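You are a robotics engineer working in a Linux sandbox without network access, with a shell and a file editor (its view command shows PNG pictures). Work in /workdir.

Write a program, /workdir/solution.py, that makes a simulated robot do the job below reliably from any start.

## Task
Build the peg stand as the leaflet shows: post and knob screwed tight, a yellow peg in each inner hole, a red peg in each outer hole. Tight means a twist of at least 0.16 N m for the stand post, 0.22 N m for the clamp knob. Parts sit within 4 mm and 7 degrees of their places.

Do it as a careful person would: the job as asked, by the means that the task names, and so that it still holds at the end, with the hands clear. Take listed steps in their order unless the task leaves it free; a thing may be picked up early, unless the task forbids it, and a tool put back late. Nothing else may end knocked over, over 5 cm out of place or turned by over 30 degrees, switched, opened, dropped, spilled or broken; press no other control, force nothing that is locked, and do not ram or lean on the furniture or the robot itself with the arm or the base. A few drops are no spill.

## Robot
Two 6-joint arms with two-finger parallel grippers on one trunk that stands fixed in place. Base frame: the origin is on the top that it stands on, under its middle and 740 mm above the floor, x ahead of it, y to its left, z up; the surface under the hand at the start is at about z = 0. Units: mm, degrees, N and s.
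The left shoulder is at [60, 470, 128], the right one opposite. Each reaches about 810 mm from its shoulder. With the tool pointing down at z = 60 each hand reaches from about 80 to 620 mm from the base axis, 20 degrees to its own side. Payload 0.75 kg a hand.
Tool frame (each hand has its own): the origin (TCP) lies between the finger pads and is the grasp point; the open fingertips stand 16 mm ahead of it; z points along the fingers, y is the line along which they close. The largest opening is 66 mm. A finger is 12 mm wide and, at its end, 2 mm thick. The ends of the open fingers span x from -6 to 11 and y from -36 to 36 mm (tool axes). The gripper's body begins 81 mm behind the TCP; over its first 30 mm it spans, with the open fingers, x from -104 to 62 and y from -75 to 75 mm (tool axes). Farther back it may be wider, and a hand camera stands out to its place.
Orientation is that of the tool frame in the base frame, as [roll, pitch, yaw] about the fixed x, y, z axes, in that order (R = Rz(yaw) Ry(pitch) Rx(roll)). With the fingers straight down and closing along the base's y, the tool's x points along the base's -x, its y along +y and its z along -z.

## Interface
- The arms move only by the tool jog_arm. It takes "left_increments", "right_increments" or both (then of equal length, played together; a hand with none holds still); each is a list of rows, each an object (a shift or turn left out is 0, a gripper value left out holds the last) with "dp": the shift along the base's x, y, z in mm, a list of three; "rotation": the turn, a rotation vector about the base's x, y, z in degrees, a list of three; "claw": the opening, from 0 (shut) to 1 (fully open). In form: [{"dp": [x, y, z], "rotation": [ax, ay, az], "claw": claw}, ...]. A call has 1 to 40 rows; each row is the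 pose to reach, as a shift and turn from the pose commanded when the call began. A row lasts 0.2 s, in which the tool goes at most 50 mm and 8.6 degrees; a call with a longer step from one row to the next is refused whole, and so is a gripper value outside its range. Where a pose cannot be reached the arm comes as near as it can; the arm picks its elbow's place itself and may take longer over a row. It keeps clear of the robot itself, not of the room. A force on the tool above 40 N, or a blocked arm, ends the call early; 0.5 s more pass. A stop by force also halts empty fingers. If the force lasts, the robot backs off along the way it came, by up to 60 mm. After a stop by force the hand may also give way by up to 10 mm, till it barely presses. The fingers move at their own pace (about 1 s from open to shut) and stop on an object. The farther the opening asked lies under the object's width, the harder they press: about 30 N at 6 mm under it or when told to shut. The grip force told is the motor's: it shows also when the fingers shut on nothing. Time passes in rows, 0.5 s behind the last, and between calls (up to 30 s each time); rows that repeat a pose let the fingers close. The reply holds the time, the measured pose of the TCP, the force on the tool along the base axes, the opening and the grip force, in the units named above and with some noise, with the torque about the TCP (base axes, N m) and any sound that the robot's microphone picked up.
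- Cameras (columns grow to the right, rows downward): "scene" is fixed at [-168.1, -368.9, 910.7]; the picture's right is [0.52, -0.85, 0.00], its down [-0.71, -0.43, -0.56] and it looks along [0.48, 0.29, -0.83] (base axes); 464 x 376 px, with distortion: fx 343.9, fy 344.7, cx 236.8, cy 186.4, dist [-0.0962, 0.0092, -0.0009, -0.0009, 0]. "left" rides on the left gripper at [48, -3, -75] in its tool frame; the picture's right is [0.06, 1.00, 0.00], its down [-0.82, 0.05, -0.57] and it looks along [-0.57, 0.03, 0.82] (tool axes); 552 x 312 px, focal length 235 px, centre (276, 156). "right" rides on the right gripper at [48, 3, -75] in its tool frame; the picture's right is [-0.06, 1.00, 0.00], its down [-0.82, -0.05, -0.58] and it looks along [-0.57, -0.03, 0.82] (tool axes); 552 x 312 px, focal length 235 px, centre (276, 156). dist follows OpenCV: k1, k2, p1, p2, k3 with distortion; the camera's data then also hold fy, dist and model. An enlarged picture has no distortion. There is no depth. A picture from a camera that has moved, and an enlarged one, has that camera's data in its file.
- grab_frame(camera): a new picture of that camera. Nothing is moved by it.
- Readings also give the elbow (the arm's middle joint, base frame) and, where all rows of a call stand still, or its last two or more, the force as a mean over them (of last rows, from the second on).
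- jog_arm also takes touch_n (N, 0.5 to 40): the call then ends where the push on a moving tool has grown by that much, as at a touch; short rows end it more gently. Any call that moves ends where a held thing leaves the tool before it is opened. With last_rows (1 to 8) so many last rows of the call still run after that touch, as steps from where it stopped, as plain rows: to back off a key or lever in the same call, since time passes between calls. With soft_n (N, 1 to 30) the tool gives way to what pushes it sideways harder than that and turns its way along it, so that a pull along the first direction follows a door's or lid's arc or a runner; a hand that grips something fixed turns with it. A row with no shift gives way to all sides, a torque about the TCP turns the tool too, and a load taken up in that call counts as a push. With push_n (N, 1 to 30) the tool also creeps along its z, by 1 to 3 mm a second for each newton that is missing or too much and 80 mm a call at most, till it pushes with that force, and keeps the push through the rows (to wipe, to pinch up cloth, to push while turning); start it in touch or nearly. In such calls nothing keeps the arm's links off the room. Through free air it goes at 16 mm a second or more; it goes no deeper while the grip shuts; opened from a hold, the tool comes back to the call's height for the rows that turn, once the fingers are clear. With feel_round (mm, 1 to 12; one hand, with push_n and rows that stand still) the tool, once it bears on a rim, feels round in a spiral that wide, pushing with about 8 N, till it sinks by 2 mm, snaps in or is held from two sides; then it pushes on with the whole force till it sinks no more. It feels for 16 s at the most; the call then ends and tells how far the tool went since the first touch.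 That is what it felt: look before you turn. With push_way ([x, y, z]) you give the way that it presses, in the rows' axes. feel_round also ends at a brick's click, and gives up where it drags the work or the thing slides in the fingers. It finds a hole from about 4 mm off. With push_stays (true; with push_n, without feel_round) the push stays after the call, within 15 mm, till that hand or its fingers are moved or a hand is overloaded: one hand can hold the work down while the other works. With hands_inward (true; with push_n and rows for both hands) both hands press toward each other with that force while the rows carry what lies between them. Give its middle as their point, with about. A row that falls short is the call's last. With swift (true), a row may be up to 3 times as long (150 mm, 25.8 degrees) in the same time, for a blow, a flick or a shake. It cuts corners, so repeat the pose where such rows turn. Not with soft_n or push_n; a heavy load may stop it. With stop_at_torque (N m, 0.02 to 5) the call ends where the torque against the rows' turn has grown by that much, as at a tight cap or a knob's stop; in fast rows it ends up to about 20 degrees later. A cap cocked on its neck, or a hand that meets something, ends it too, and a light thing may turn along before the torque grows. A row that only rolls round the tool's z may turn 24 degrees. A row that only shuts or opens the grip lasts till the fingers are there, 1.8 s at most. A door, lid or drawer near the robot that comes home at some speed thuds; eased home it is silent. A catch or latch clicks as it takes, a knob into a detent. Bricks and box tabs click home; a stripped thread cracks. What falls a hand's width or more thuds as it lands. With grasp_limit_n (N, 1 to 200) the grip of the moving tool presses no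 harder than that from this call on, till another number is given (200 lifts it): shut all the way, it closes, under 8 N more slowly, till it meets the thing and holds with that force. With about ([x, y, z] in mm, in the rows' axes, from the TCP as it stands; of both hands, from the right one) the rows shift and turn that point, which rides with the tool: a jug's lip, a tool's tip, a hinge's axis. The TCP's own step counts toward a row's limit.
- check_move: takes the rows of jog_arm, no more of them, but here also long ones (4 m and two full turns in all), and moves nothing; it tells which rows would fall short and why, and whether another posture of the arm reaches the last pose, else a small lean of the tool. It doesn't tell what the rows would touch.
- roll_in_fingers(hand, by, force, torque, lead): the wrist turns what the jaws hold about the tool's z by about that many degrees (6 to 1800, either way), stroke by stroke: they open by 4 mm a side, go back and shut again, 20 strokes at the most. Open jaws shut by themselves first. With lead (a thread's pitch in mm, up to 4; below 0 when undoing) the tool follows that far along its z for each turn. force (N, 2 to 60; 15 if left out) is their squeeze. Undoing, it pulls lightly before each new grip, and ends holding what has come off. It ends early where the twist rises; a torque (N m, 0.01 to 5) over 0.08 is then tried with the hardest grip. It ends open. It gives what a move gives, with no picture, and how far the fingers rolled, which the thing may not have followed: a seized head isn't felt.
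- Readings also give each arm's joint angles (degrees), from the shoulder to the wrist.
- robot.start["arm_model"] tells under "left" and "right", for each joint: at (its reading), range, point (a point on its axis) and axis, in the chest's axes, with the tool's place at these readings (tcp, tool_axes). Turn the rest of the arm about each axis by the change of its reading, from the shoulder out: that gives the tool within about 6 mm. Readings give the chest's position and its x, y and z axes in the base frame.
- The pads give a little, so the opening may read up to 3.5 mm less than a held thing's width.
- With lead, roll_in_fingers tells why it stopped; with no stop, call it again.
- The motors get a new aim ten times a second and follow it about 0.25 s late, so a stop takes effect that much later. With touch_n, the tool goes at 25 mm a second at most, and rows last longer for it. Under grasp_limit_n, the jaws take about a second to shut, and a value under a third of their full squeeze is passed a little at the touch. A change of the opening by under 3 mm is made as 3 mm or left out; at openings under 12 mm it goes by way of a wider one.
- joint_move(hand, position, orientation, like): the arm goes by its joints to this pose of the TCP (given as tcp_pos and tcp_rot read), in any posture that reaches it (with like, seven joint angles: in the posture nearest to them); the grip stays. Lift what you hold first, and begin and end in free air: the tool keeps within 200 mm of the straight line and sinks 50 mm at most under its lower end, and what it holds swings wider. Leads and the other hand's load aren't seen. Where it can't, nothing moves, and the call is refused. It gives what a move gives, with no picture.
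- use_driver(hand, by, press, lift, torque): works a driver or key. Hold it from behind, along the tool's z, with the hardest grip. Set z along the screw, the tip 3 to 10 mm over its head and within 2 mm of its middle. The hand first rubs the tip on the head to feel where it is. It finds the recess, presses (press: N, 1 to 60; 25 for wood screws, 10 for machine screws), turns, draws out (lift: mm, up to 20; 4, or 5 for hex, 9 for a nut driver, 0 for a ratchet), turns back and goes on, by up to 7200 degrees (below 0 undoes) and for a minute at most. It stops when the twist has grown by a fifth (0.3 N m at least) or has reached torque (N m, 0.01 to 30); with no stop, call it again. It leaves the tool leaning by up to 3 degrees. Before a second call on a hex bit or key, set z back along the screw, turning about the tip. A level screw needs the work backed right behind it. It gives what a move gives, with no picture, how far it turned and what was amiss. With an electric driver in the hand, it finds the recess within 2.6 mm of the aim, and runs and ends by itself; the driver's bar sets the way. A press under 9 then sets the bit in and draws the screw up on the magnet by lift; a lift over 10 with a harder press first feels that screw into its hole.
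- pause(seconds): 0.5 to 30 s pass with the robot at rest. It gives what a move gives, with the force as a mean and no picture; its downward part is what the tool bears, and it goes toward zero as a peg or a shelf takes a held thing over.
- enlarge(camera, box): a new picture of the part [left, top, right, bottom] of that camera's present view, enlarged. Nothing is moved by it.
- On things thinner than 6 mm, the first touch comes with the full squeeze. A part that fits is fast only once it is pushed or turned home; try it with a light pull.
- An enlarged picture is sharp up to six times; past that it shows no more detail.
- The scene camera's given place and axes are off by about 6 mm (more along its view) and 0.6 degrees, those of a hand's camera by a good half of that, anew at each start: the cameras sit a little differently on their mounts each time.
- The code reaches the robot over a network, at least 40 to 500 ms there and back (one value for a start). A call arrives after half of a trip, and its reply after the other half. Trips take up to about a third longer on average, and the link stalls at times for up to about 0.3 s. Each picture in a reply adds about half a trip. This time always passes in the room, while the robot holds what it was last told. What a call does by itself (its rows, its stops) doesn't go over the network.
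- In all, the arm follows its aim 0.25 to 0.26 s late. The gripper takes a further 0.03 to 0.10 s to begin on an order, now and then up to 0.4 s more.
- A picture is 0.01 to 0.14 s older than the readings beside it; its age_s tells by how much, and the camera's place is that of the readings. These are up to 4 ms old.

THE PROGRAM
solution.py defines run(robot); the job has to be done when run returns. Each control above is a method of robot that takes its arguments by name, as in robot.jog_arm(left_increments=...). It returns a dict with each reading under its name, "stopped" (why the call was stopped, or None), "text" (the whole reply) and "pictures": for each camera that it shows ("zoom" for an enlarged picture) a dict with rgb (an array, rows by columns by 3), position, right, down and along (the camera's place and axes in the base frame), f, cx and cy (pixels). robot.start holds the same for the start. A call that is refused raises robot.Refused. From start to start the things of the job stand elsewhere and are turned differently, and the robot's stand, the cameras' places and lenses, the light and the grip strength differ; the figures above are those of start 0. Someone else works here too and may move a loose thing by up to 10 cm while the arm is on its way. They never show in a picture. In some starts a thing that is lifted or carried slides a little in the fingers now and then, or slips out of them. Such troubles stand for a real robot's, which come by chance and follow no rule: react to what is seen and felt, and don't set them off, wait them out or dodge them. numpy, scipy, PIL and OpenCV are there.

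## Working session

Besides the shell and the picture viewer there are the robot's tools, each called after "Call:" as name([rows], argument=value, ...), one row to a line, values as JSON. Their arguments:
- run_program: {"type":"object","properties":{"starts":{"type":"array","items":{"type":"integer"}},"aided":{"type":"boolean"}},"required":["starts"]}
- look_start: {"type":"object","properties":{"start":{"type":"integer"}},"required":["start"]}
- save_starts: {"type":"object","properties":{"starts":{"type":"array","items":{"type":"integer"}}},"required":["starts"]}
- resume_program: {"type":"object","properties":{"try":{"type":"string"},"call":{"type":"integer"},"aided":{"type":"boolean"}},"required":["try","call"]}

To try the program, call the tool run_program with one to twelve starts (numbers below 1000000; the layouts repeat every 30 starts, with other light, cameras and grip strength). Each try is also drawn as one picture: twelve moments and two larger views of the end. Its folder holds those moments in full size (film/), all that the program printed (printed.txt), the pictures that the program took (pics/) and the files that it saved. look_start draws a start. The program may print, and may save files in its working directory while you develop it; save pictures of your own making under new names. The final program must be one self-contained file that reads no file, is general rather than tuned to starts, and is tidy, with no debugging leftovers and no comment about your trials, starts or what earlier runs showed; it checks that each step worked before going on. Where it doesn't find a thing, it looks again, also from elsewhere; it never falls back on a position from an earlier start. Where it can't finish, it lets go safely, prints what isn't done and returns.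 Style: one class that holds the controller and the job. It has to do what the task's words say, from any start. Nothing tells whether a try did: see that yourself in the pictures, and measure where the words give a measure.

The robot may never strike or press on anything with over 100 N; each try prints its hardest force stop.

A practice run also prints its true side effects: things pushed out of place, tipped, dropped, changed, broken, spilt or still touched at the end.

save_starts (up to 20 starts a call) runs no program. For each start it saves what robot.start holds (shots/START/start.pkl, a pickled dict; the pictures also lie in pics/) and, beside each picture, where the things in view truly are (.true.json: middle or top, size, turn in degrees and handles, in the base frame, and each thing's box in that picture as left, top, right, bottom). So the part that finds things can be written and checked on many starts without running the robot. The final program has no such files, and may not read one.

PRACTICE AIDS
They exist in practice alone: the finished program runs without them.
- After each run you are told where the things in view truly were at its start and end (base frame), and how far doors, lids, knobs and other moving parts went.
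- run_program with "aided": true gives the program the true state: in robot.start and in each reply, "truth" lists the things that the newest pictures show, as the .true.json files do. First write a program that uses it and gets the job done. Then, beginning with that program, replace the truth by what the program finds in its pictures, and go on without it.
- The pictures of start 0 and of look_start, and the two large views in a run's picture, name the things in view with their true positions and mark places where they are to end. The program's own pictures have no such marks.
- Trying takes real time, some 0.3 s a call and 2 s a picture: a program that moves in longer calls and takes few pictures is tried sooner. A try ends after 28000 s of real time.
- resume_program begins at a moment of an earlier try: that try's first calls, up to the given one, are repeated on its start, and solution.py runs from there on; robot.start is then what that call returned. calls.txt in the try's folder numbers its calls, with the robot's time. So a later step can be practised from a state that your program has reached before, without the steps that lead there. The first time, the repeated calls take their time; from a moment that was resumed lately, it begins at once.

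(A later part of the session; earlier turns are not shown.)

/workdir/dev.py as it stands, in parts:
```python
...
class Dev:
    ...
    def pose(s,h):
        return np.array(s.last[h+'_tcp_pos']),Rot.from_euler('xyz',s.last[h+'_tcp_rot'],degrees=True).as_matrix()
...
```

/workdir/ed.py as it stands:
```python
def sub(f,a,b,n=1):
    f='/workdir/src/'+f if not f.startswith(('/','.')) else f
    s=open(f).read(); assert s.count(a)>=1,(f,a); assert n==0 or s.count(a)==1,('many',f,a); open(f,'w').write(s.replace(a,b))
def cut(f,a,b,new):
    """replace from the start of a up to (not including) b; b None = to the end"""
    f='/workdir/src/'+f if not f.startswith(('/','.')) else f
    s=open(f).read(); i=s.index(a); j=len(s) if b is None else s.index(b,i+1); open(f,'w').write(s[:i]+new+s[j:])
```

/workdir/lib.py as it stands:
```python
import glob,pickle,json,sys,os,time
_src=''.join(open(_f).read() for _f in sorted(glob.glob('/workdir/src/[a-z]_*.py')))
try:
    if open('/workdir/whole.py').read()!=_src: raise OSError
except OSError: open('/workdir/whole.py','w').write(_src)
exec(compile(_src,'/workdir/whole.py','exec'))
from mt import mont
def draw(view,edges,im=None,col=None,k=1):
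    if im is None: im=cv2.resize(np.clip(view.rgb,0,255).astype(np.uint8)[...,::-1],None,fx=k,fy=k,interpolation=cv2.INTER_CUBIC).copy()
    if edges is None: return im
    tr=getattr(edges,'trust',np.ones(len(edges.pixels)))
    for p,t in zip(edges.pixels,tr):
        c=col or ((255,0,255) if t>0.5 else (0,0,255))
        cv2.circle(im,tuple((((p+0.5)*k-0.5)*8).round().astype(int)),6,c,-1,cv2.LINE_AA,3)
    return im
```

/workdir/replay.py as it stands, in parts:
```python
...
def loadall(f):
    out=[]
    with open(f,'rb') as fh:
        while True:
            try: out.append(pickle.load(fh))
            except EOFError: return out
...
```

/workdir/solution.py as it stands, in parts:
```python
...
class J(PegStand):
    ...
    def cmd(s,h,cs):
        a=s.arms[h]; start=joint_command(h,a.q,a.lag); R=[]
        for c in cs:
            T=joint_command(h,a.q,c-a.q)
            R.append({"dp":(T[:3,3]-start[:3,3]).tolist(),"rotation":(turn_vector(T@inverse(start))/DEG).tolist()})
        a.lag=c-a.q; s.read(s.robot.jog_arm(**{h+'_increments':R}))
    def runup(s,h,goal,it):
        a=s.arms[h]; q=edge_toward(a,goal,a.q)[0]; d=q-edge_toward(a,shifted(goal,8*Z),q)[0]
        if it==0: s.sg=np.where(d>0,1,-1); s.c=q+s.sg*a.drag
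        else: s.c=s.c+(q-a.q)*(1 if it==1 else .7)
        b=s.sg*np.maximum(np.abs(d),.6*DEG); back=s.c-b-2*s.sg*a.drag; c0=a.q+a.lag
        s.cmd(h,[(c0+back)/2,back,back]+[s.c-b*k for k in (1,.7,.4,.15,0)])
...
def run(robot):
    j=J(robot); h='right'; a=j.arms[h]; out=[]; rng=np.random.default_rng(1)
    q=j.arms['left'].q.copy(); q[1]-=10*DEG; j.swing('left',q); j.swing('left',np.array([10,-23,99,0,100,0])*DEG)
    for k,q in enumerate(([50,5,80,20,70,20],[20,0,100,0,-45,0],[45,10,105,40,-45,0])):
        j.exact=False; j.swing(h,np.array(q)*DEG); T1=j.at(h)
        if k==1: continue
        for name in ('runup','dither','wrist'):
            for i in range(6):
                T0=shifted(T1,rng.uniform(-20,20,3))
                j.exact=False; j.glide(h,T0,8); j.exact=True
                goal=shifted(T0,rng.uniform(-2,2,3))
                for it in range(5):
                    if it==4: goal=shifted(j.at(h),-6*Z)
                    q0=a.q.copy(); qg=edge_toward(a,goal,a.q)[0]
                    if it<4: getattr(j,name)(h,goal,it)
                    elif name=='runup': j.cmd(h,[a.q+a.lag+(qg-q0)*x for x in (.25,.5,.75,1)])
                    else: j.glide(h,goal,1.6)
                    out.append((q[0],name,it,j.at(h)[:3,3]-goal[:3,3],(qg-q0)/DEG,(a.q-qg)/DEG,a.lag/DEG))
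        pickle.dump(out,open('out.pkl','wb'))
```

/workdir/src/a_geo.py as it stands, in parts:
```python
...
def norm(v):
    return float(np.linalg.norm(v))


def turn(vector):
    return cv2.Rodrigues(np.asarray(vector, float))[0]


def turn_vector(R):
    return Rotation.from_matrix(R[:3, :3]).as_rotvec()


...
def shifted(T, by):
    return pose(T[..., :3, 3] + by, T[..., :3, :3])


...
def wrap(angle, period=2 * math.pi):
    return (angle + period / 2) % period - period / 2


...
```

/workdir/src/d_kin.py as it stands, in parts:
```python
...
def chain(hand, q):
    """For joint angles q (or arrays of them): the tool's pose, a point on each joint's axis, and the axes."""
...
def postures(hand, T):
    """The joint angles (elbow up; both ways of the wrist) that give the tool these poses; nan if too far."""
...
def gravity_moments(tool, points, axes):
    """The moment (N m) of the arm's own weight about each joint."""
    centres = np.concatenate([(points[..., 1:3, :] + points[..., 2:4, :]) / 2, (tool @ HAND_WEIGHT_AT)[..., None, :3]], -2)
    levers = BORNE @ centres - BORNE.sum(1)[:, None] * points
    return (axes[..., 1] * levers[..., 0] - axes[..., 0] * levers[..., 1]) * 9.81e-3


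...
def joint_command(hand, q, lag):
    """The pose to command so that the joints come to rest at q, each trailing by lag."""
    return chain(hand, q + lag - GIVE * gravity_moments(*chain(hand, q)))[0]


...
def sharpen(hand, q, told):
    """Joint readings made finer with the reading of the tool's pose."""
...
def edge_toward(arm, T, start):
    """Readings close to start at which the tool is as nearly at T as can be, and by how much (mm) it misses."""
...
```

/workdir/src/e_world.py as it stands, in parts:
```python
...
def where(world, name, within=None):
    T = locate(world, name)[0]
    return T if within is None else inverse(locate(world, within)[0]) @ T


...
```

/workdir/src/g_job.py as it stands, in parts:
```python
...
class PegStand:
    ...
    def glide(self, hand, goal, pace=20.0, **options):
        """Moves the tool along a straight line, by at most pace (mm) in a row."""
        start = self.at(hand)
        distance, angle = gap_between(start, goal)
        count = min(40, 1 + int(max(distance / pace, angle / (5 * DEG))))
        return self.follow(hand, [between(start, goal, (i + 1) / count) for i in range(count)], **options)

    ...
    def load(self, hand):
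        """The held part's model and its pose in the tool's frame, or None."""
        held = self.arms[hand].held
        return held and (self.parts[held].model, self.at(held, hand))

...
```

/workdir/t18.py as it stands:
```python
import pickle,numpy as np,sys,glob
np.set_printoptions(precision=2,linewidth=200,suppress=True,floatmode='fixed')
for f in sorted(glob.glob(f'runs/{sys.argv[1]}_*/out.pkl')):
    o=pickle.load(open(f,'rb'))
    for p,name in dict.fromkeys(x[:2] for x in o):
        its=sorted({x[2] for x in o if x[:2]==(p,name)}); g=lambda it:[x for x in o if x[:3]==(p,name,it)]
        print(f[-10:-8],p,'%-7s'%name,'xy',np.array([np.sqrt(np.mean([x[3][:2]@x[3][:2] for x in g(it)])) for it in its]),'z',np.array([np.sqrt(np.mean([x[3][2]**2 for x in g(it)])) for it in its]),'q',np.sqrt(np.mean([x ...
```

```bash
cd /workdir && python - <<'E'
import pickle,numpy as np,sys,glob
np.set_printoptions(precision=2,linewidth=200,suppress=True,floatmode='fixed',sign=' ')
o=pickle.load(open('runs/031_start60/out.pkl','rb'))
for x in [x for x in o if x[:2]==(50,'runup')][:20]+[x for x in o if x[:2]==(45,'runup')][:10]+[x for x in o if x[:2]==(50,'wrist')][:15]: print(x[1][0],x[2],x[3],'lag',x[6])
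E
```

```text
r 0 [-0.37  1.03  0.04] lag [ 0.30 -0.75  0.67  0.04 -0.13 -0.21]
r 1 [ 0.73 -0.27 -0.66] lag [ 0.20 -0.78  0.67  0.55 -0.07 -0.59]
r 2 [-1.07  0.03  0.14] lag [ 0.25 -0.67  0.52  0.06 -0.09 -0.12]
r 3 [ 0.53 -0.07  0.64] lag [ 0.11 -0.81  0.93  0.73 -0.35 -0.80]
r 4 [ 0.20 -0.00 -0.90] lag [ 0.14 -0.85  0.85  0.70 -0.32 -0.80]
r 0 [ 0.88 -1.08 -2.14] lag [ 0.27 -0.46  0.04  0.81  0.30 -0.49]
r 1 [ 0.78 -0.08  1.46] lag [ 0.44 -0.51  0.30  0.61  0.15 -0.38]
r 2 [ 0.48  0.32  0.46] lag [ 0.39 -0.57  0.41  0.69  0.19 -0.44]
r 3 [-1.22 -0.08  0.06] lag [ 0.45 -0.21 -0.24  0.19  0.61 -0.18]
r 4 [ 0.10  0.40  0.50] lag [ 0.44 -0.34  0.04  0.17  0.42 -0.20]
r 0 [-0.10 -0.37  1.36] lag [ 0.20 -0.51  0.72  0.70 -0.25 -0.79]
r 1 [ 0.20  0.33  0.26] lag [ 0.23 -0.65  0.97  0.64 -0.46 -0.81]
r 2 [-1.00 -0.27  0.26] lag [ 0.10 -0.39  0.64  0.73 -0.22 -0.86]
r 3 [ 0.20  0.53 -0.44] lag [ 0.17 -0.54  0.70  0.55 -0.19 -0.47]
r 4 [-0.10 -0.10 -0.50] lag [ 0.15 -0.59  0.70  0.60 -0.23 -0.51]
r 0 [ 0.64 -1.43 -0.44] lag [ 0.43 -0.54  0.49  0.47 -0.28 -0.43]
r 1 [ 0.04  0.37  0.36] lag [ 0.33 -0.67  0.76  0.64 -0.45 -0.74]
r 2 [-1.16 -0.53 -0.44] lag [ 0.28 -0.30  0.15  0.55 -0.04 -0.50]
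r 3 [ 0.54  0.37  0.06] lag [ 0.32 -0.47  0.39  0.58 -0.14 -0.55]
r 4 [-1.00  0.00 -0.40] lag [ 0.21 -0.38  0.21  0.62 -0.07 -0.50]
r 0 [ 0.16  0.24 -0.03] lag [ 0.48  0.66  0.48  0.30 -0.35  0.11]
r 1 [ 0.06 -0.26 -1.43] lag [ 0.30  0.48  0.52 -0.46  0.04  0.61]
r 2 [-0.74  0.64 -0.13] lag [ 0.29  0.58  0.38 -0.00 -0.06 -0.06]
r 3 [ 1.36 -0.76  0.37] lag [ 0.49  0.57  0.60 -0.14 -0.40  0.54]
r 4 [-0.30  0.70 -0.60] lag [ 0.46  0.57  0.61 -0.13 -0.65  0.59]
r 0 [-1.60  1.69 -0.67] lag [ 0.09  0.57  0.35 -0.04  0.19 -0.03]
r 1 [ 0.90 -1.51  0.13] lag [ 0.29  0.65  0.31 -0.04  0.03  0.05]
r 2 [ 0.00  0.09 -0.17] lag [ 0.05  0.52  0.48 -0.74  0.30  0.97]
r 3 [-0.20  0.79  0.43] lag [ 0.22  0.61  0.38  0.22 -0.01  0.08]
r 4 [-0.00  0.00  0.20] lag [ 0.21  0.58  0.44  0.20  0.02  0.09]
w 0 [-0.19  0.50 -1.06] lag [-0.48 -0.80  0.65  0.37 -0.25 -0.35]
w 1 [-0.89  0.10 -3.06] lag [-0.15 -0.21 -0.14  0.15 -0.14  0.00]
w 2 [ 0.61 -0.50 -2.96] lag [-0.15 -0.19 -0.13  0.40 -0.12 -0.00]
w 3 [ 0.61  1.10 -2.06] lag [-0.14 -0.21 -0.10  0.17  0.20 -0.00]
w 4 [-0.40  0.40 -0.30] lag [-0.01 -0.67  0.53  0.04 -0.10 -0.19]
w 0 [ 0.54  0.91 -1.36] lag [ 0.26 -1.03  0.95  0.44 -0.44 -0.42]
w 1 [-0.86 -0.29 -1.06] lag [ 0.08 -0.21  0.30  0.29 -0.64  0.02]
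w 2 [ 0.34  0.31 -1.36] lag [ 0.05 -0.20  0.15  0.37 -0.32  0.01]
w 3 [-0.06  0.31 -1.36] lag [ 0.06 -0.20  0.16  0.26 -0.31  0.00]
w 4 [-0.20 -0.00 -0.20] lag [-0.00 -0.68  0.58  0.15 -0.25 -0.72]
w 0 [-0.51 -1.11  1.41] lag [ 0.38 -0.27  0.33  0.25 -0.06 -0.62]
w 1 [ 0.39 -0.81  1.31] lag [ 0.12 -0.11  0.10  0.51 -0.19 -0.19]
w 2 [-0.01  0.49  1.41] lag [ 0.12 -0.11 -0.04  0.37  0.05 -0.30]
w 3 [-0.61 -0.61  2.01] lag [ 0.13 -0.11  0.19  0.41 -0.46 -0.28]
w 4 [-0.20 -0.30  1.20] lag [-0.00 -0.31  0.29  0.17  0.19 -0.67]
```

```bash
cd /workdir && export OMP_NUM_THREADS=1 && cat > t19.py <<'E'
from replay import *
np.set_printoptions(precision=2,linewidth=220,suppress=True,floatmode='fixed',sign=' ')
def state(h,r):
    told=pose(r[h+'_tcp_pos'],Rotation.from_euler('xyz',r[h+'_tcp_rot'],degrees=True).as_matrix())
    q=sharpen(h,np.delete(r[h+'_joint angles'],2)*DEG*MIRROR[h],told); T,p,a=chain(h,q)
    tau=-(np.cross(a,T[:3,3]-p)@r[h+'_force']/1000+a@r[h+'_wrist_torque'])
    return q,tau
if __name__=='__main__':
  for run,h,a,b in (('027_start61','right',80,94),('027_start77','right',55,72)):
    C={c[0]:c for c in loadall(f'runs/{run}/calls.pkl')}; cmd=None
    for n in range(a,b):
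        if n not in C: continue
        R=C[n][2].get(h+'_increments')
        if not R or 'dp' not in R[-1]: continue
        q,tau=state(h,C[n][3])
        if cmd is None: cmd=joint_command(h,q,GIVE*tau)
        else: cmd=pose(cmd[:3,3]+R[-1]['dp'],turn(np.array(R[-1]['rotation'])*DEG)@cmd[:3,:3])
        T=joint_command(h,q,GIVE*tau); qc=min(postures(h,cmd),key=lambda x:norm(wrap(x-q)))
        lag=wrap(qc-q)+GIVE*gravity_moments(*chain(h,q))
        print(n,len(R),'book',lag/DEG,'force',GIVE*tau/DEG,'res',T[:3,3]-cmd[:3,3],turn_vector(T@inverse(cmd))/DEG)
    print(q/DEG)
E
python t19.py
```

```text
83 2 book [ 0.03  0.21 -0.12  0.04  0.24  0.00] force [ 0.03  0.21 -0.12  0.04  0.24  0.00] res [ 0.00  0.00  0.00] [-0.00  0.00 -0.00]
84 1 book [ 0.44  0.26 -0.15 -0.17  0.14 -0.25] force [ 0.49  0.21 -0.06 -0.23  0.17 -0.00] res [-0.79 -0.13 -0.36] [-0.02  0.23  0.11]
85 1 book [-0.19 -0.17  0.20 -0.47  0.62  0.70] force [-0.08  0.01  0.00  0.06  0.06  0.00] res [ 0.49  0.68  1.61] [ 0.46 -0.51 -0.29]
86 1 book [ 0.53 -0.66 -0.19 -0.34  0.35  0.50] force [-0.03 -0.29 -0.31  0.07 -0.35  0.00] res [ 6.45 -1.63 -0.32] [ 0.37 -0.35 -0.86]
87 1 book [ 0.23 -0.22 -0.09  0.04  0.33 -0.49] force [-0.15 -0.05 -0.18  0.03 -0.14 -0.00] res [ 3.63 -0.92  0.58] [ 0.52  0.33 -0.32]
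89 2 book [ 0.00  0.19  0.68 -0.18  0.13 -0.33] force [-0.15  0.24  0.18  0.02  0.24 -0.00] res [ 2.57  1.10  2.66] [ 0.47  0.31 -0.28]
90 1 book [ 0.06 -0.85 -0.02 -0.25  0.01  0.36] force [ 0.04 -0.38 -0.31  0.03 -0.48  0.00] res [ 1.34  0.94 -1.00] [ 0.24 -0.25 -0.24]
91 1 book [-0.10 -0.43  0.73  0.02  0.66  0.15] force [-0.11  0.03  0.10  0.12 -0.00  0.00] res [ 1.21  2.26  2.08] [ 0.75 -0.35 -0.08]
92 1 book [ 0.17 -1.08  0.64  0.06  0.44 -0.36] force [-0.11 -0.38 -0.04 -0.04 -0.41 -0.00] res [ 3.38  1.85  0.91] [ 0.90 -0.00 -0.17]
93 1 book [-0.26 -0.46 -0.00 -0.68 -0.05  0.49] force [-0.17 -0.11 -0.18  0.12 -0.22  0.00] res [ 1.48  0.46 -1.60] [ 0.03  0.06 -0.52]
[ 69.43  23.52 114.41  -1.87 -49.49  -1.36]
55 10 book [-0.27  0.07 -0.25  0.24  0.04  0.00] force [-0.27  0.07 -0.25  0.24  0.04  0.00] res [ 0.00  0.00  0.00] [ 0.00  0.00 -0.00]
60 1 book [-0.34  0.27 -0.20  0.49 -0.77 -0.47] force [ 0.36  0.13 -0.22 -0.01 -0.06 -0.00] res [-7.18  2.32 -1.12] [-0.58  0.19  0.87]
65 2 book [-0.30  0.19  0.87  0.51 -0.45 -0.47] force [-0.00  0.22  0.25 -0.09  0.26 -0.00] res [-2.92  3.22  1.58] [-0.20 -0.01  0.58]
66 1 book [-0.67 -0.90  0.91  0.39 -0.73 -0.39] force [ 0.34 -0.37  0.03 -0.14 -0.40 -0.00] res [-8.89  6.95 -0.00] [-0.05 -0.04  1.29]
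67 1 book [-0.83 -0.97  0.94  0.66 -1.02 -0.46] force [ 0.02 -0.40  0.00  0.05 -0.48  0.00] res [-7.39  6.76 -0.68] [-0.23  0.01  1.16]
69 1 book [-0.84  0.33  0.78  0.16 -0.46  0.13] force [-0.13  0.26  0.23 -0.03  0.31  0.00] res [-5.76  4.04  2.00] [-0.25 -0.32  0.69]
70 1 book [-0.21  0.31 -0.09  0.51 -0.20 -0.33] force [-0.15  0.05 -0.27  0.18  0.01  0.00] res [-0.97  0.56  3.01] [ 0.18 -0.03  0.23]
71 1 book [-0.99 -0.64 -0.06  0.30 -0.60 -0.69] force [ 0.17 -0.27 -0.31  0.08 -0.35 -0.00] res [-10.55   5.19  -2.77] [-0.26  0.62  1.26]
[ 67.39  17.23 115.24 -14.79 -41.01   9.53]
```

```bash
cd /workdir && python - <<'E'
from ed import *
cut('./solution.py','    def runup','    def now','''    def runup(s,h,goal,it,mm,least,prof):
        a=s.arms[h]; q=edge_toward(a,goal,a.q)[0]; d=q-edge_toward(a,shifted(goal,mm*Z),q)[0]
        if it==0: s.sg=np.where(d>0,1,-1); s.c=q+s.sg*a.drag
        else: s.c=s.c+(q-a.q)*(1 if it==1 else .6)
        b=s.sg*np.maximum(np.abs(d),least*DEG); back=s.c-b-2*s.sg*a.drag; c0=a.q+a.lag
        s.cmd(h,[(c0+back)/2,back]+[s.c-b*k for k in prof])
''')
sub('./solution.py',"for name in ('runup','dither','wrist'):","for name,args in dict(lin3=(9,.8,(.67,.33,0)),lin6=(18,1.5,(.67,.33,0)),one=(6,.6,(1,0)),slow=(6,.6,np.r_[np.linspace(1,0,9),0,0])).items():")
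sub('./solution.py',"getattr(j,name)(h,goal,it)","j.runup(h,goal,it,*args)")
sub('./solution.py',"elif name=='runup': j.cmd(h,[a.q+a.lag+(qg-q0)*x for x in (.25,.5,.75,1)])\n                    else: j.glide(h,goal,1.6)","else: j.cmd(h,[a.q+a.lag+(qg-q0)*x for x in dict(lin3=(.5,1),lin6=(.33,.67,1),one=(1,),slow=np.linspace(.1,1,10))[name]])")
sub('./solution.py',"for i in range(6):","for i in range(5):")
E
```

```text
(no output)
```

Call:
run_program(starts=[60,61], aided=true)

```text
start 60: the program ran to its end; ended at 519 s after 247 calls; force stops 0; side effects: none; picture: runs/032_start60/film.png
truly, at the start (base frame, mm): weighted foot middle [201.0, -35.0, 28.0], turned 25.0 degrees; arm hub middle [485.0, -194.0, 25.0], turned 166.0 degrees; peg arm middle [205.0, 163.0, 10.0], turned -53.0 degrees; yellow hanging peg middle [211.0, -197.0, 46.0], turned -96.0 degrees; red hanging peg middle [200.0, -296.0, 46.0], turned -96.0 degrees; peg arm middle [311.0, 236.0, 27.0], turned -96.0 degrees; yellow hanging peg middle [270.0, -254.0, 46.0], turned -96.0 degrees; red hanging peg middle [206.0, -246.0, 46.0], turned -96.0 degrees; peg arm middle [370.0, 230.0, 27.0], turned -96.0 degrees; yellow hanging peg middle [259.0, -353.0, 46.0], turned -96.0 degrees; red hanging peg middle [276.0, -204.0, 46.0], turned -96.0 degrees; peg arm middle [431.0, 296.0, 17.0], turned 85.0 degrees; yellow hanging peg middle [194.0, -346.0, 46.0], turned -96.0 degrees; red hanging peg middle [265.0, -303.0, 46.0], turned -96.0 degrees; stand post middle [412.0, -165.0, 22.0], turned -158.0 degrees; clamp knob middle [381.0, -296.0, 18.0], turned -96.0 degrees
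truly, at the end (base frame, mm): weighted foot middle [201.0, -35.0, 28.0], turned 25.0 degrees; arm hub middle [485.0, -194.0, 25.0], turned 166.0 degrees; peg arm middle [205.0, 163.0, 10.0], turned -53.0 degrees; yellow hanging peg middle [211.0, -197.0, 46.0], turned -96.0 degrees; red hanging peg middle [200.0, -296.0, 46.0], turned -96.0 degrees; peg arm middle [311.0, 236.0, 27.0], turned -96.0 degrees; yellow hanging peg middle [270.0, -254.0, 46.0], turned -96.0 degrees; red hanging peg middle [206.0, -246.0, 46.0], turned -96.0 degrees; peg arm middle [370.0, 230.0, 27.0], turned -96.0 degrees; yellow hanging peg middle [259.0, -353.0, 46.0], turned -96.0 degrees; red hanging peg middle [276.0, -204.0, 46.0], turned -96.0 degrees; peg arm middle [431.0, 296.0, 17.0], turned 85.0 degrees; yellow hanging peg middle [194.0, -346.0, 46.0], turned -96.0 degrees; red hanging peg middle [265.0, -303.0, 46.0], turned -96.0 degrees; stand post middle [412.0, -165.0, 22.0], turned -158.0 degrees; clamp knob middle [381.0, -296.0, 18.0], turned -96.0 degrees

start 61: the program ran to its end; ended at 492 s after 247 calls; force stops 0; side effects: none; picture: runs/032_start61/film.png
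truly, at the start (base frame, mm): weighted foot middle [199.0, -18.0, 28.0], turned -123.0 degrees; arm hub middle [455.0, -13.0, 25.0], turned -59.0 degrees; peg arm middle [273.0, 253.0, 27.0], turned -100.0 degrees; yellow hanging peg middle [208.0, -184.0, 46.0], turned -100.0 degrees; red hanging peg middle [191.0, -282.0, 46.0], turned -100.0 degrees; peg arm middle [332.0, 243.0, 27.0], turned -100.0 degrees; yellow hanging peg middle [264.0, -244.0, 46.0], turned -100.0 degrees; red hanging peg middle [199.0, -233.0, 46.0], turned -100.0 degrees; peg arm middle [391.0, 233.0, 27.0], turned -100.0 degrees; yellow hanging peg middle [247.0, -343.0, 46.0], turned -100.0 degrees; red hanging peg middle [272.0, -195.0, 46.0], turned -100.0 degrees; peg arm middle [508.0, 306.0, 14.0], turned 30.0 degrees; yellow hanging peg middle [183.0, -332.0, 46.0], turned -100.0 degrees; red hanging peg middle [255.0, -293.0, 46.0], turned -100.0 degrees; stand post middle [498.0, -140.0, 19.0], turned 92.0 degrees; clamp knob middle [372.0, -293.0, 18.0], turned -100.0 degrees
truly, at the end (base frame, mm): weighted foot middle [199.0, -18.0, 28.0], turned -123.0 degrees; arm hub middle [455.0, -13.0, 25.0], turned -59.0 degrees; peg arm middle [273.0, 253.0, 27.0], turned -100.0 degrees; yellow hanging peg middle [208.0, -184.0, 46.0], turned -100.0 degrees; red hanging peg middle [191.0, -282.0, 46.0], turned -100.0 degrees; peg arm middle [332.0, 243.0, 27.0], turned -100.0 degrees; yellow hanging peg middle [264.0, -244.0, 46.0], turned -100.0 degrees; red hanging peg middle [199.0, -233.0, 46.0], turned -100.0 degrees; peg arm middle [391.0, 233.0, 27.0], turned -100.0 degrees; yellow hanging peg middle [247.0, -343.0, 46.0], turned -100.0 degrees; red hanging peg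 middle [272.0, -195.0, 46.0], turned -100.0 degrees; peg arm middle [508.0, 306.0, 14.0], turned 30.0 degrees; yellow hanging peg middle [183.0, -332.0, 46.0], turned -100.0 degrees; red hanging peg middle [255.0, -293.0, 46.0], turned -100.0 degrees; stand post middle [498.0, -140.0, 19.0], turned 92.0 degrees; clamp knob middle [372.0, -293.0, 18.0], turned -100.0 degrees
```

```bash
cd /workdir && python t18.py 032
```

```text
60 50 lin3    xy [0.79 0.94 0.94 0.81 0.63] z [0.94 0.44 0.53 0.43 0.33] q [0.11 0.08 0.12 0.18 0.13 0.18]
60 50 lin6    xy [1.33 1.14 0.57 0.53 0.69] z [0.56 0.87 0.41 0.52 0.14] q [0.07 0.11 0.17 0.12 0.16 0.15]
60 50 one     xy [0.76 0.95 1.12 0.81 0.51] z [1.24 0.61 0.70 0.82 0.66] q [0.14 0.19 0.32 0.26 0.30 0.20]
60 50 slow    xy [1.25 0.81 0.89 0.69 0.57] z [0.82 0.49 0.35 0.39 1.35] q [0.10 0.12 0.21 0.18 0.20 0.15]
60 45 lin3    xy [0.59 0.94 1.07 0.90 0.93] z [0.87 0.99 0.28 0.63 0.67] q [0.16 0.12 0.17 0.33 0.26 0.35]
60 45 lin6    xy [1.46 0.98 1.53 0.84 0.65] z [1.63 0.84 0.80 0.70 0.64] q [0.15 0.06 0.26 0.37 0.21 0.40]
60 45 one     xy [1.57 1.23 0.79 1.25 0.78] z [0.76 0.93 0.46 0.97 0.57] q [0.13 0.20 0.12 0.17 0.33 0.18]
60 45 slow    xy [1.29 0.88 0.58 0.77 1.12] z [1.29 1.75 0.93 0.88 0.71] q [0.09 0.14 0.23 0.31 0.22 0.32]
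61 50 lin3    xy [1.03 1.30 1.21 0.88 0.77] z [0.98 0.55 0.45 0.82 0.72] q [0.17 0.13 0.26 0.25 0.23 0.21]
61 50 lin6    xy [1.26 0.86 1.28 0.71 0.71] z [0.47 0.66 0.28 0.52 0.71] q [0.14 0.13 0.21 0.18 0.21 0.21]
61 50 one     xy [1.51 1.00 0.81 0.97 0.45] z [0.56 0.76 0.90 0.92 0.55] q [0.11 0.18 0.27 0.16 0.18 0.13]
61 50 slow    xy [1.07 1.19 0.65 0.69 1.01] z [2.62 0.59 0.45 0.54 0.78] q [0.13 0.16 0.29 0.25 0.21 0.20]
61 45 lin3    xy [1.62 1.24 1.05 0.78 0.87] z [1.51 1.03 0.70 0.52 0.24] q [0.09 0.14 0.16 0.19 0.20 0.19]
61 45 lin6    xy [1.11 1.69 1.12 0.76 0.75] z [1.39 0.69 0.52 0.88 0.37] q [0.13 0.17 0.19 0.29 0.37 0.22]
61 45 one     xy [1.51 0.83 0.76 1.05 0.64] z [1.23 0.44 0.81 1.06 0.58] q [0.14 0.16 0.22 0.25 0.40 0.35]
61 45 slow    xy [1.08 0.72 0.97 1.22 1.07] z [1.37 0.63 0.63 0.89 0.91] q [0.11 0.10 0.19 0.23 0.18 0.26]
```

```bash
cd /workdir && ./lg 027_start72 54 74 150 | grep -v "see \|travel"; ./lg 027_start61 43 60 150 | grep -v "see "
```

```text
[54 125s] TROUBLE the foot was not where it had been ['slide_stand', 'see_foot', 'lose_foot']
[54 125s] STEP slide_stand ('left', 438)
[55 128s] jaws l 66 -> 66.0 0.0
[57 131s] foot true [304. 2. 28.] tilt 0 yaw 86 err [3.8 -0.9 -1.2] dtilt 0.4
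[58 134s] jaws l 3 -> 3.3 0.1
[59 136s] glide l [-22.4 5.4 -41.8] err [-1.7 -0.9 -0.4] [0.2 -0.3 -0.2] F [8.6 -11.1 -1.4] 
[60 138s] glide l [1.7 0.9 -9.6] err [1.1 1.1 2.4] [-0.2 0.2 0.3] F [1.2 -0.6 9.1] push
[61 141s] glide l [-22.1 39.2 0.] err [4. -2.3 0.2] [-0.7 -0.4 0.6] F [8.5 -15.5 -2.1] push
[62 141s] foot true [295. 20. 28.] tilt 0 yaw 88 err [3.2 -0.5 -1.] dtilt 0.1
[63 145s] glide l [-22.5 39. -0.1] err [4.4 -4.7 1.1] [-0.9 -0.6 0.7] F [10.1 -15.8 -2.6] push
[64 145s] foot true [277. 55. 28.] tilt 0 yaw 89 err [3.7 -1.1 -1.4] dtilt 0.1
[65 148s] glide l [-18.1 27.4 -0.9] err [5.2 -6. 2.3] [-1.3 -0.3 0.9] F [10.5 -15.9 -1.3] push
[66 148s] foot true [265. 77. 28.] tilt 0 yaw 90 err [2.8 -1.8 -1.6] dtilt 0.3
[67 150s] glide l [-5.3 6.2 -2.3] err [3.3 -5. 2.1] [-1.2 -0.6 -0.] F [10.7 -13.7 -1.] push
[68 150s] foot true [263. 79. 28.] tilt 0 yaw 90 err [3.8 -2.3 -1.5] dtilt 0.2
[69 152s] glide l [-4.2 4.6 -2.4] err [3.3 -4.4 2.4] [-1. -0.6 0.3] F [10.8 -12.7 -0.4] push
[70 152s] foot true [263. 79. 28.] tilt 0 yaw 90 err [3.5 -1.9 -1.5] dtilt 0.3
[71 155s] glide l [2.7 -2.9 25.] err [1.1 0.7 -0.3] [0.2 0.1 0.2] F [-1. 1.3 -4.3] 
[72 156s] glide l [11.4 -0.3 27.7] err [-0.3 0.4 0.5] [-0.2 0.1 -0.2] F [-0.7 -0.5 -3.7] 
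[73 158s] jaws l 66 -> 66.0 0.1
[74 158s] foot true [263. 80. 28.] tilt 0 yaw 90 err [6.6 -2.8 -1.2] dtilt 1.4
[74 158s] STEP fit_part ('post',)
[74 158s] PICK post left cost 0.4 w 22 T [-7. 0. 105.] tilt 90
[43 98s] glide l [0.6 -0.7 -9.6] err [0.3 0.9 2.4] [0.3 -0.1 0.3] F [-1.1 2.6 10.2] push
[44 100s] glide l [28.1 35.1 0.] err [-10.3 -8.8 0.5] [-0.9 0.3 -1.2] F [-1.1 -18.7 -0.9] push
[45 100s] foot true [209. 4. 28.] tilt 0 yaw -122 err [4. 7.8 -2.7] dtilt 2.8
[46 104s] glide l [29.6 33.9 -0.3] err [-15.6 -11.7 0.2] [-1.1 0.4 -1.5] F [-5.5 -17.7 2.2] push
[47 104s] foot true [223. 27. 28.] tilt 0 yaw -122 err [5.1 5.5 -2.6] dtilt 2.5
[48 107s] glide l [30.6 33. -0.4] err [-16.5 -13.7 0.3] [-1.3 0.6 -1.8] F [-5.1 -13.5 0.1] push
[49 107s] foot true [238. 46. 28.] tilt 0 yaw -123 err [4.2 5.3 -2.7] dtilt 2.2
[50 111s] glide l [32. 31.6 -0.2] err [-17.7 -14.5 -0.] [-1.4 0.5 -1.9] F [-4.6 -16.1 1.7] push
[51 111s] foot true [252. 65. 28.] tilt 0 yaw -124 err [3.8 4. -2.] dtilt 2.0
[52 114s] glide l [26.1 21.5 -0.4] err [-19.8 -16.2 0.1] [-1.3 0.8 -2.1] F [-7.1 -15.5 -0.4] push
[53 114s] foot true [261. 74. 28.] tilt 0 yaw -125 err [15.7 11.3 -1.7] dtilt 2.0
[54 118s] travel l look_down [-50.6 -0.7 72.5 -16.6 89.9 -141.3] calls 1 miss 2.7 cpu 0.0
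[55 118s] TROUBLE the foot was not where it had been ['slide_stand', 'see_foot', 'lose_foot']
[55 118s] STEP fit_part ('post',)
[55 118s] PICK post right cost 0.3 w 22 T [-7. 0. 105.] tilt 90
[56 123s] travel l park [9.7 -23.5 100. -2.6 103. 11.] calls 1 miss 4.1 cpu 0.1
[57 125s] jaws r 38.0 -> 38.0 0.1
[58 129s] travel r pick [36.4 36.5 64. 3.3 76.3 29.] calls 1 miss 5.8 cpu 0.1
[59 129s] post true [499. -138. 19.] tilt 90 yaw 92 err [2.4 1.5 2.3] dtilt -0.9
[60 132s] glide r [-3.5 3.5 -33.4] err [-2.2 -2.7 -3.] [-0.3 0.5 -0.2] F [-2.3 -2.3 0.8] 
```

```bash
cd /workdir && cat mock.py t11.py
```

```text
from rp import *
from devjob import restore,pr
import lib
cv2.setNumThreads(1); np.set_printoptions(precision=1)
def load(s,cls=PegStand):
    j=cls.__new__(cls); restore(j,f'/workdir/v/state{s}.pkl'); j.seated={}; j.floor=0.0; j.tight=set(); j.mat=j.at('mat')
    for h,a in j.arms.items():
        a.opening=66; a.model=gripper(66); setq(j,h,nearest(a,pose(SHOULDER[h]*[1,1,0]+[220,0,300],pointing(0)),np.zeros(6)))
    return j
def setq(j,h,q):
    a=j.arms[h]; a.q=np.array(q); a.effects=joint_effects(h,a.q); a.residue=np.eye(4); a.told=chain(h,a.q)[0]
def footat(j,h,D,ymin=-80):
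    c=[(x,y) for x in (-115,-100,-85) for y in range(ymin,111,5)]
    d=lambda p,h:norm((carry(j.mat,[*p,0])-SHOULDER[h])[:2])
    p=min(c,key=lambda p:(max(0,d(p,h)-D)/10)**2+d(p,other_hand(h))/200-p[0]/100); j.parts['foot'].T=pose([*p,8]); return p,round(d(p,'left')),round(d(p,'right'))
def seatit(j,n,so,S=np.eye(4)):
    j.parts[n].parent=so.on; j.parts[n].T=so.T@S; j.seated[n]=so
def desc(j,p):
    t=angle_between(p.hold.T[:3,2],-Z)/DEG
    return '%s%.1f(t%.0f w%.0f)'%(p.hand[0],p.cost,t,p.hold.width)
from mock import *
import traceback
lib.note=lambda *a:0
class Mock(PegStand):
    def twist(s,h): return 1.0
    def lead(s,h,path,push=None,**k):
        if np.abs(np.diff([s.arms[h].q,*path],axis=0))[:,:5].max()>25*DEG: s.out.append('JUMP')
        setq(s,h,path[-1]); s.t+=.2*len(path)+.9; s.k+=('stop_at_torque' in k)
        return {'stopped':'torque' if 'stop_at_torque' in k and s.k%4==0 else None}
    def swing(s,h,g): s.t+=1.5+np.abs(g-s.arms[h].q)@LEVERS/250; setq(s,h,g)
    def set_jaws(s,h,o,force=200):
        a=s.arms[h]; s.t+=1.5
        if o==0:
            P=carry(inverse(s.at(h)),np.vstack([carry(s.at(n),skin(p.model.solids,2) if norm(carry(s.at(n),p.model.middle)-s.at(h)[:3,3])<p.model.radius+10 else p.model.skin) for n,p in s.parts.items()]))
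            P=P[(abs(P[:,0]-2)<5)&(P[:,2]<16)&(P[:,2]>-10)&(abs(P[:,1])<33)]; o=np.ptp(P[:,1])-1 if len(P) else 0
        a.opening=o; a.model=gripper(round(o*2)/2)
    def picture(s,*a,**k): s.t+=.4; s.pics+=1
    def match(s,*a,**k): return collections.defaultdict(lambda:.8)
    def pick(s,n,st): s.out.append('%s%s'%(n[0].upper(),desc(s,st))); super().pick(n,st)
    def put_down(s,st): s.out.append('down'); super().put_down(st)
    def insert(s,st,so): s.out.append('>%.1f'%st.cost); super().insert(st,so)
    def slide_stand(s,*a): s.out.append('slide'); super().slide_stand(*a)
    def screw(s,n): s.out.append('screw'); s.k=0; super().screw(n)
for s in [int(a) for a in sys.argv[1:]]:
    if not os.path.exists(f'v/state{s}.pkl'): continue
    j=load(s,Mock); j.lost={}; j.out=[]; j.t=j.pics=j.k=0; t=time.time(); bad=0
    for n in PARTS:
        if n not in j.parts: j.parts[n]=put(j.world,n,'mat',pose([100,100,0])@lying('arm')[3],np.ones(6),SHAPES[PARTS[n]])
    for i in range(60):
        step=j.next_step()
        if not step or bad>2: break
        try: step()
        except Trouble as e:
            j.out.append('!!%s@%s'%(e,traceback.extract_tb(e.__traceback__)[-3].name)); bad+=1; j.recover()
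    import re
    print(s,re.sub(r'[YRA][lr][01]\.\d\(t\d+ w[12]5\) >[01]\.\d','.',' '.join(j.out)).replace(' w25','').replace(' w22',''),'| sim %.0f pics %d cpu %.0f'%(j.t,j.pics,time.time()-t),flush=True)
```

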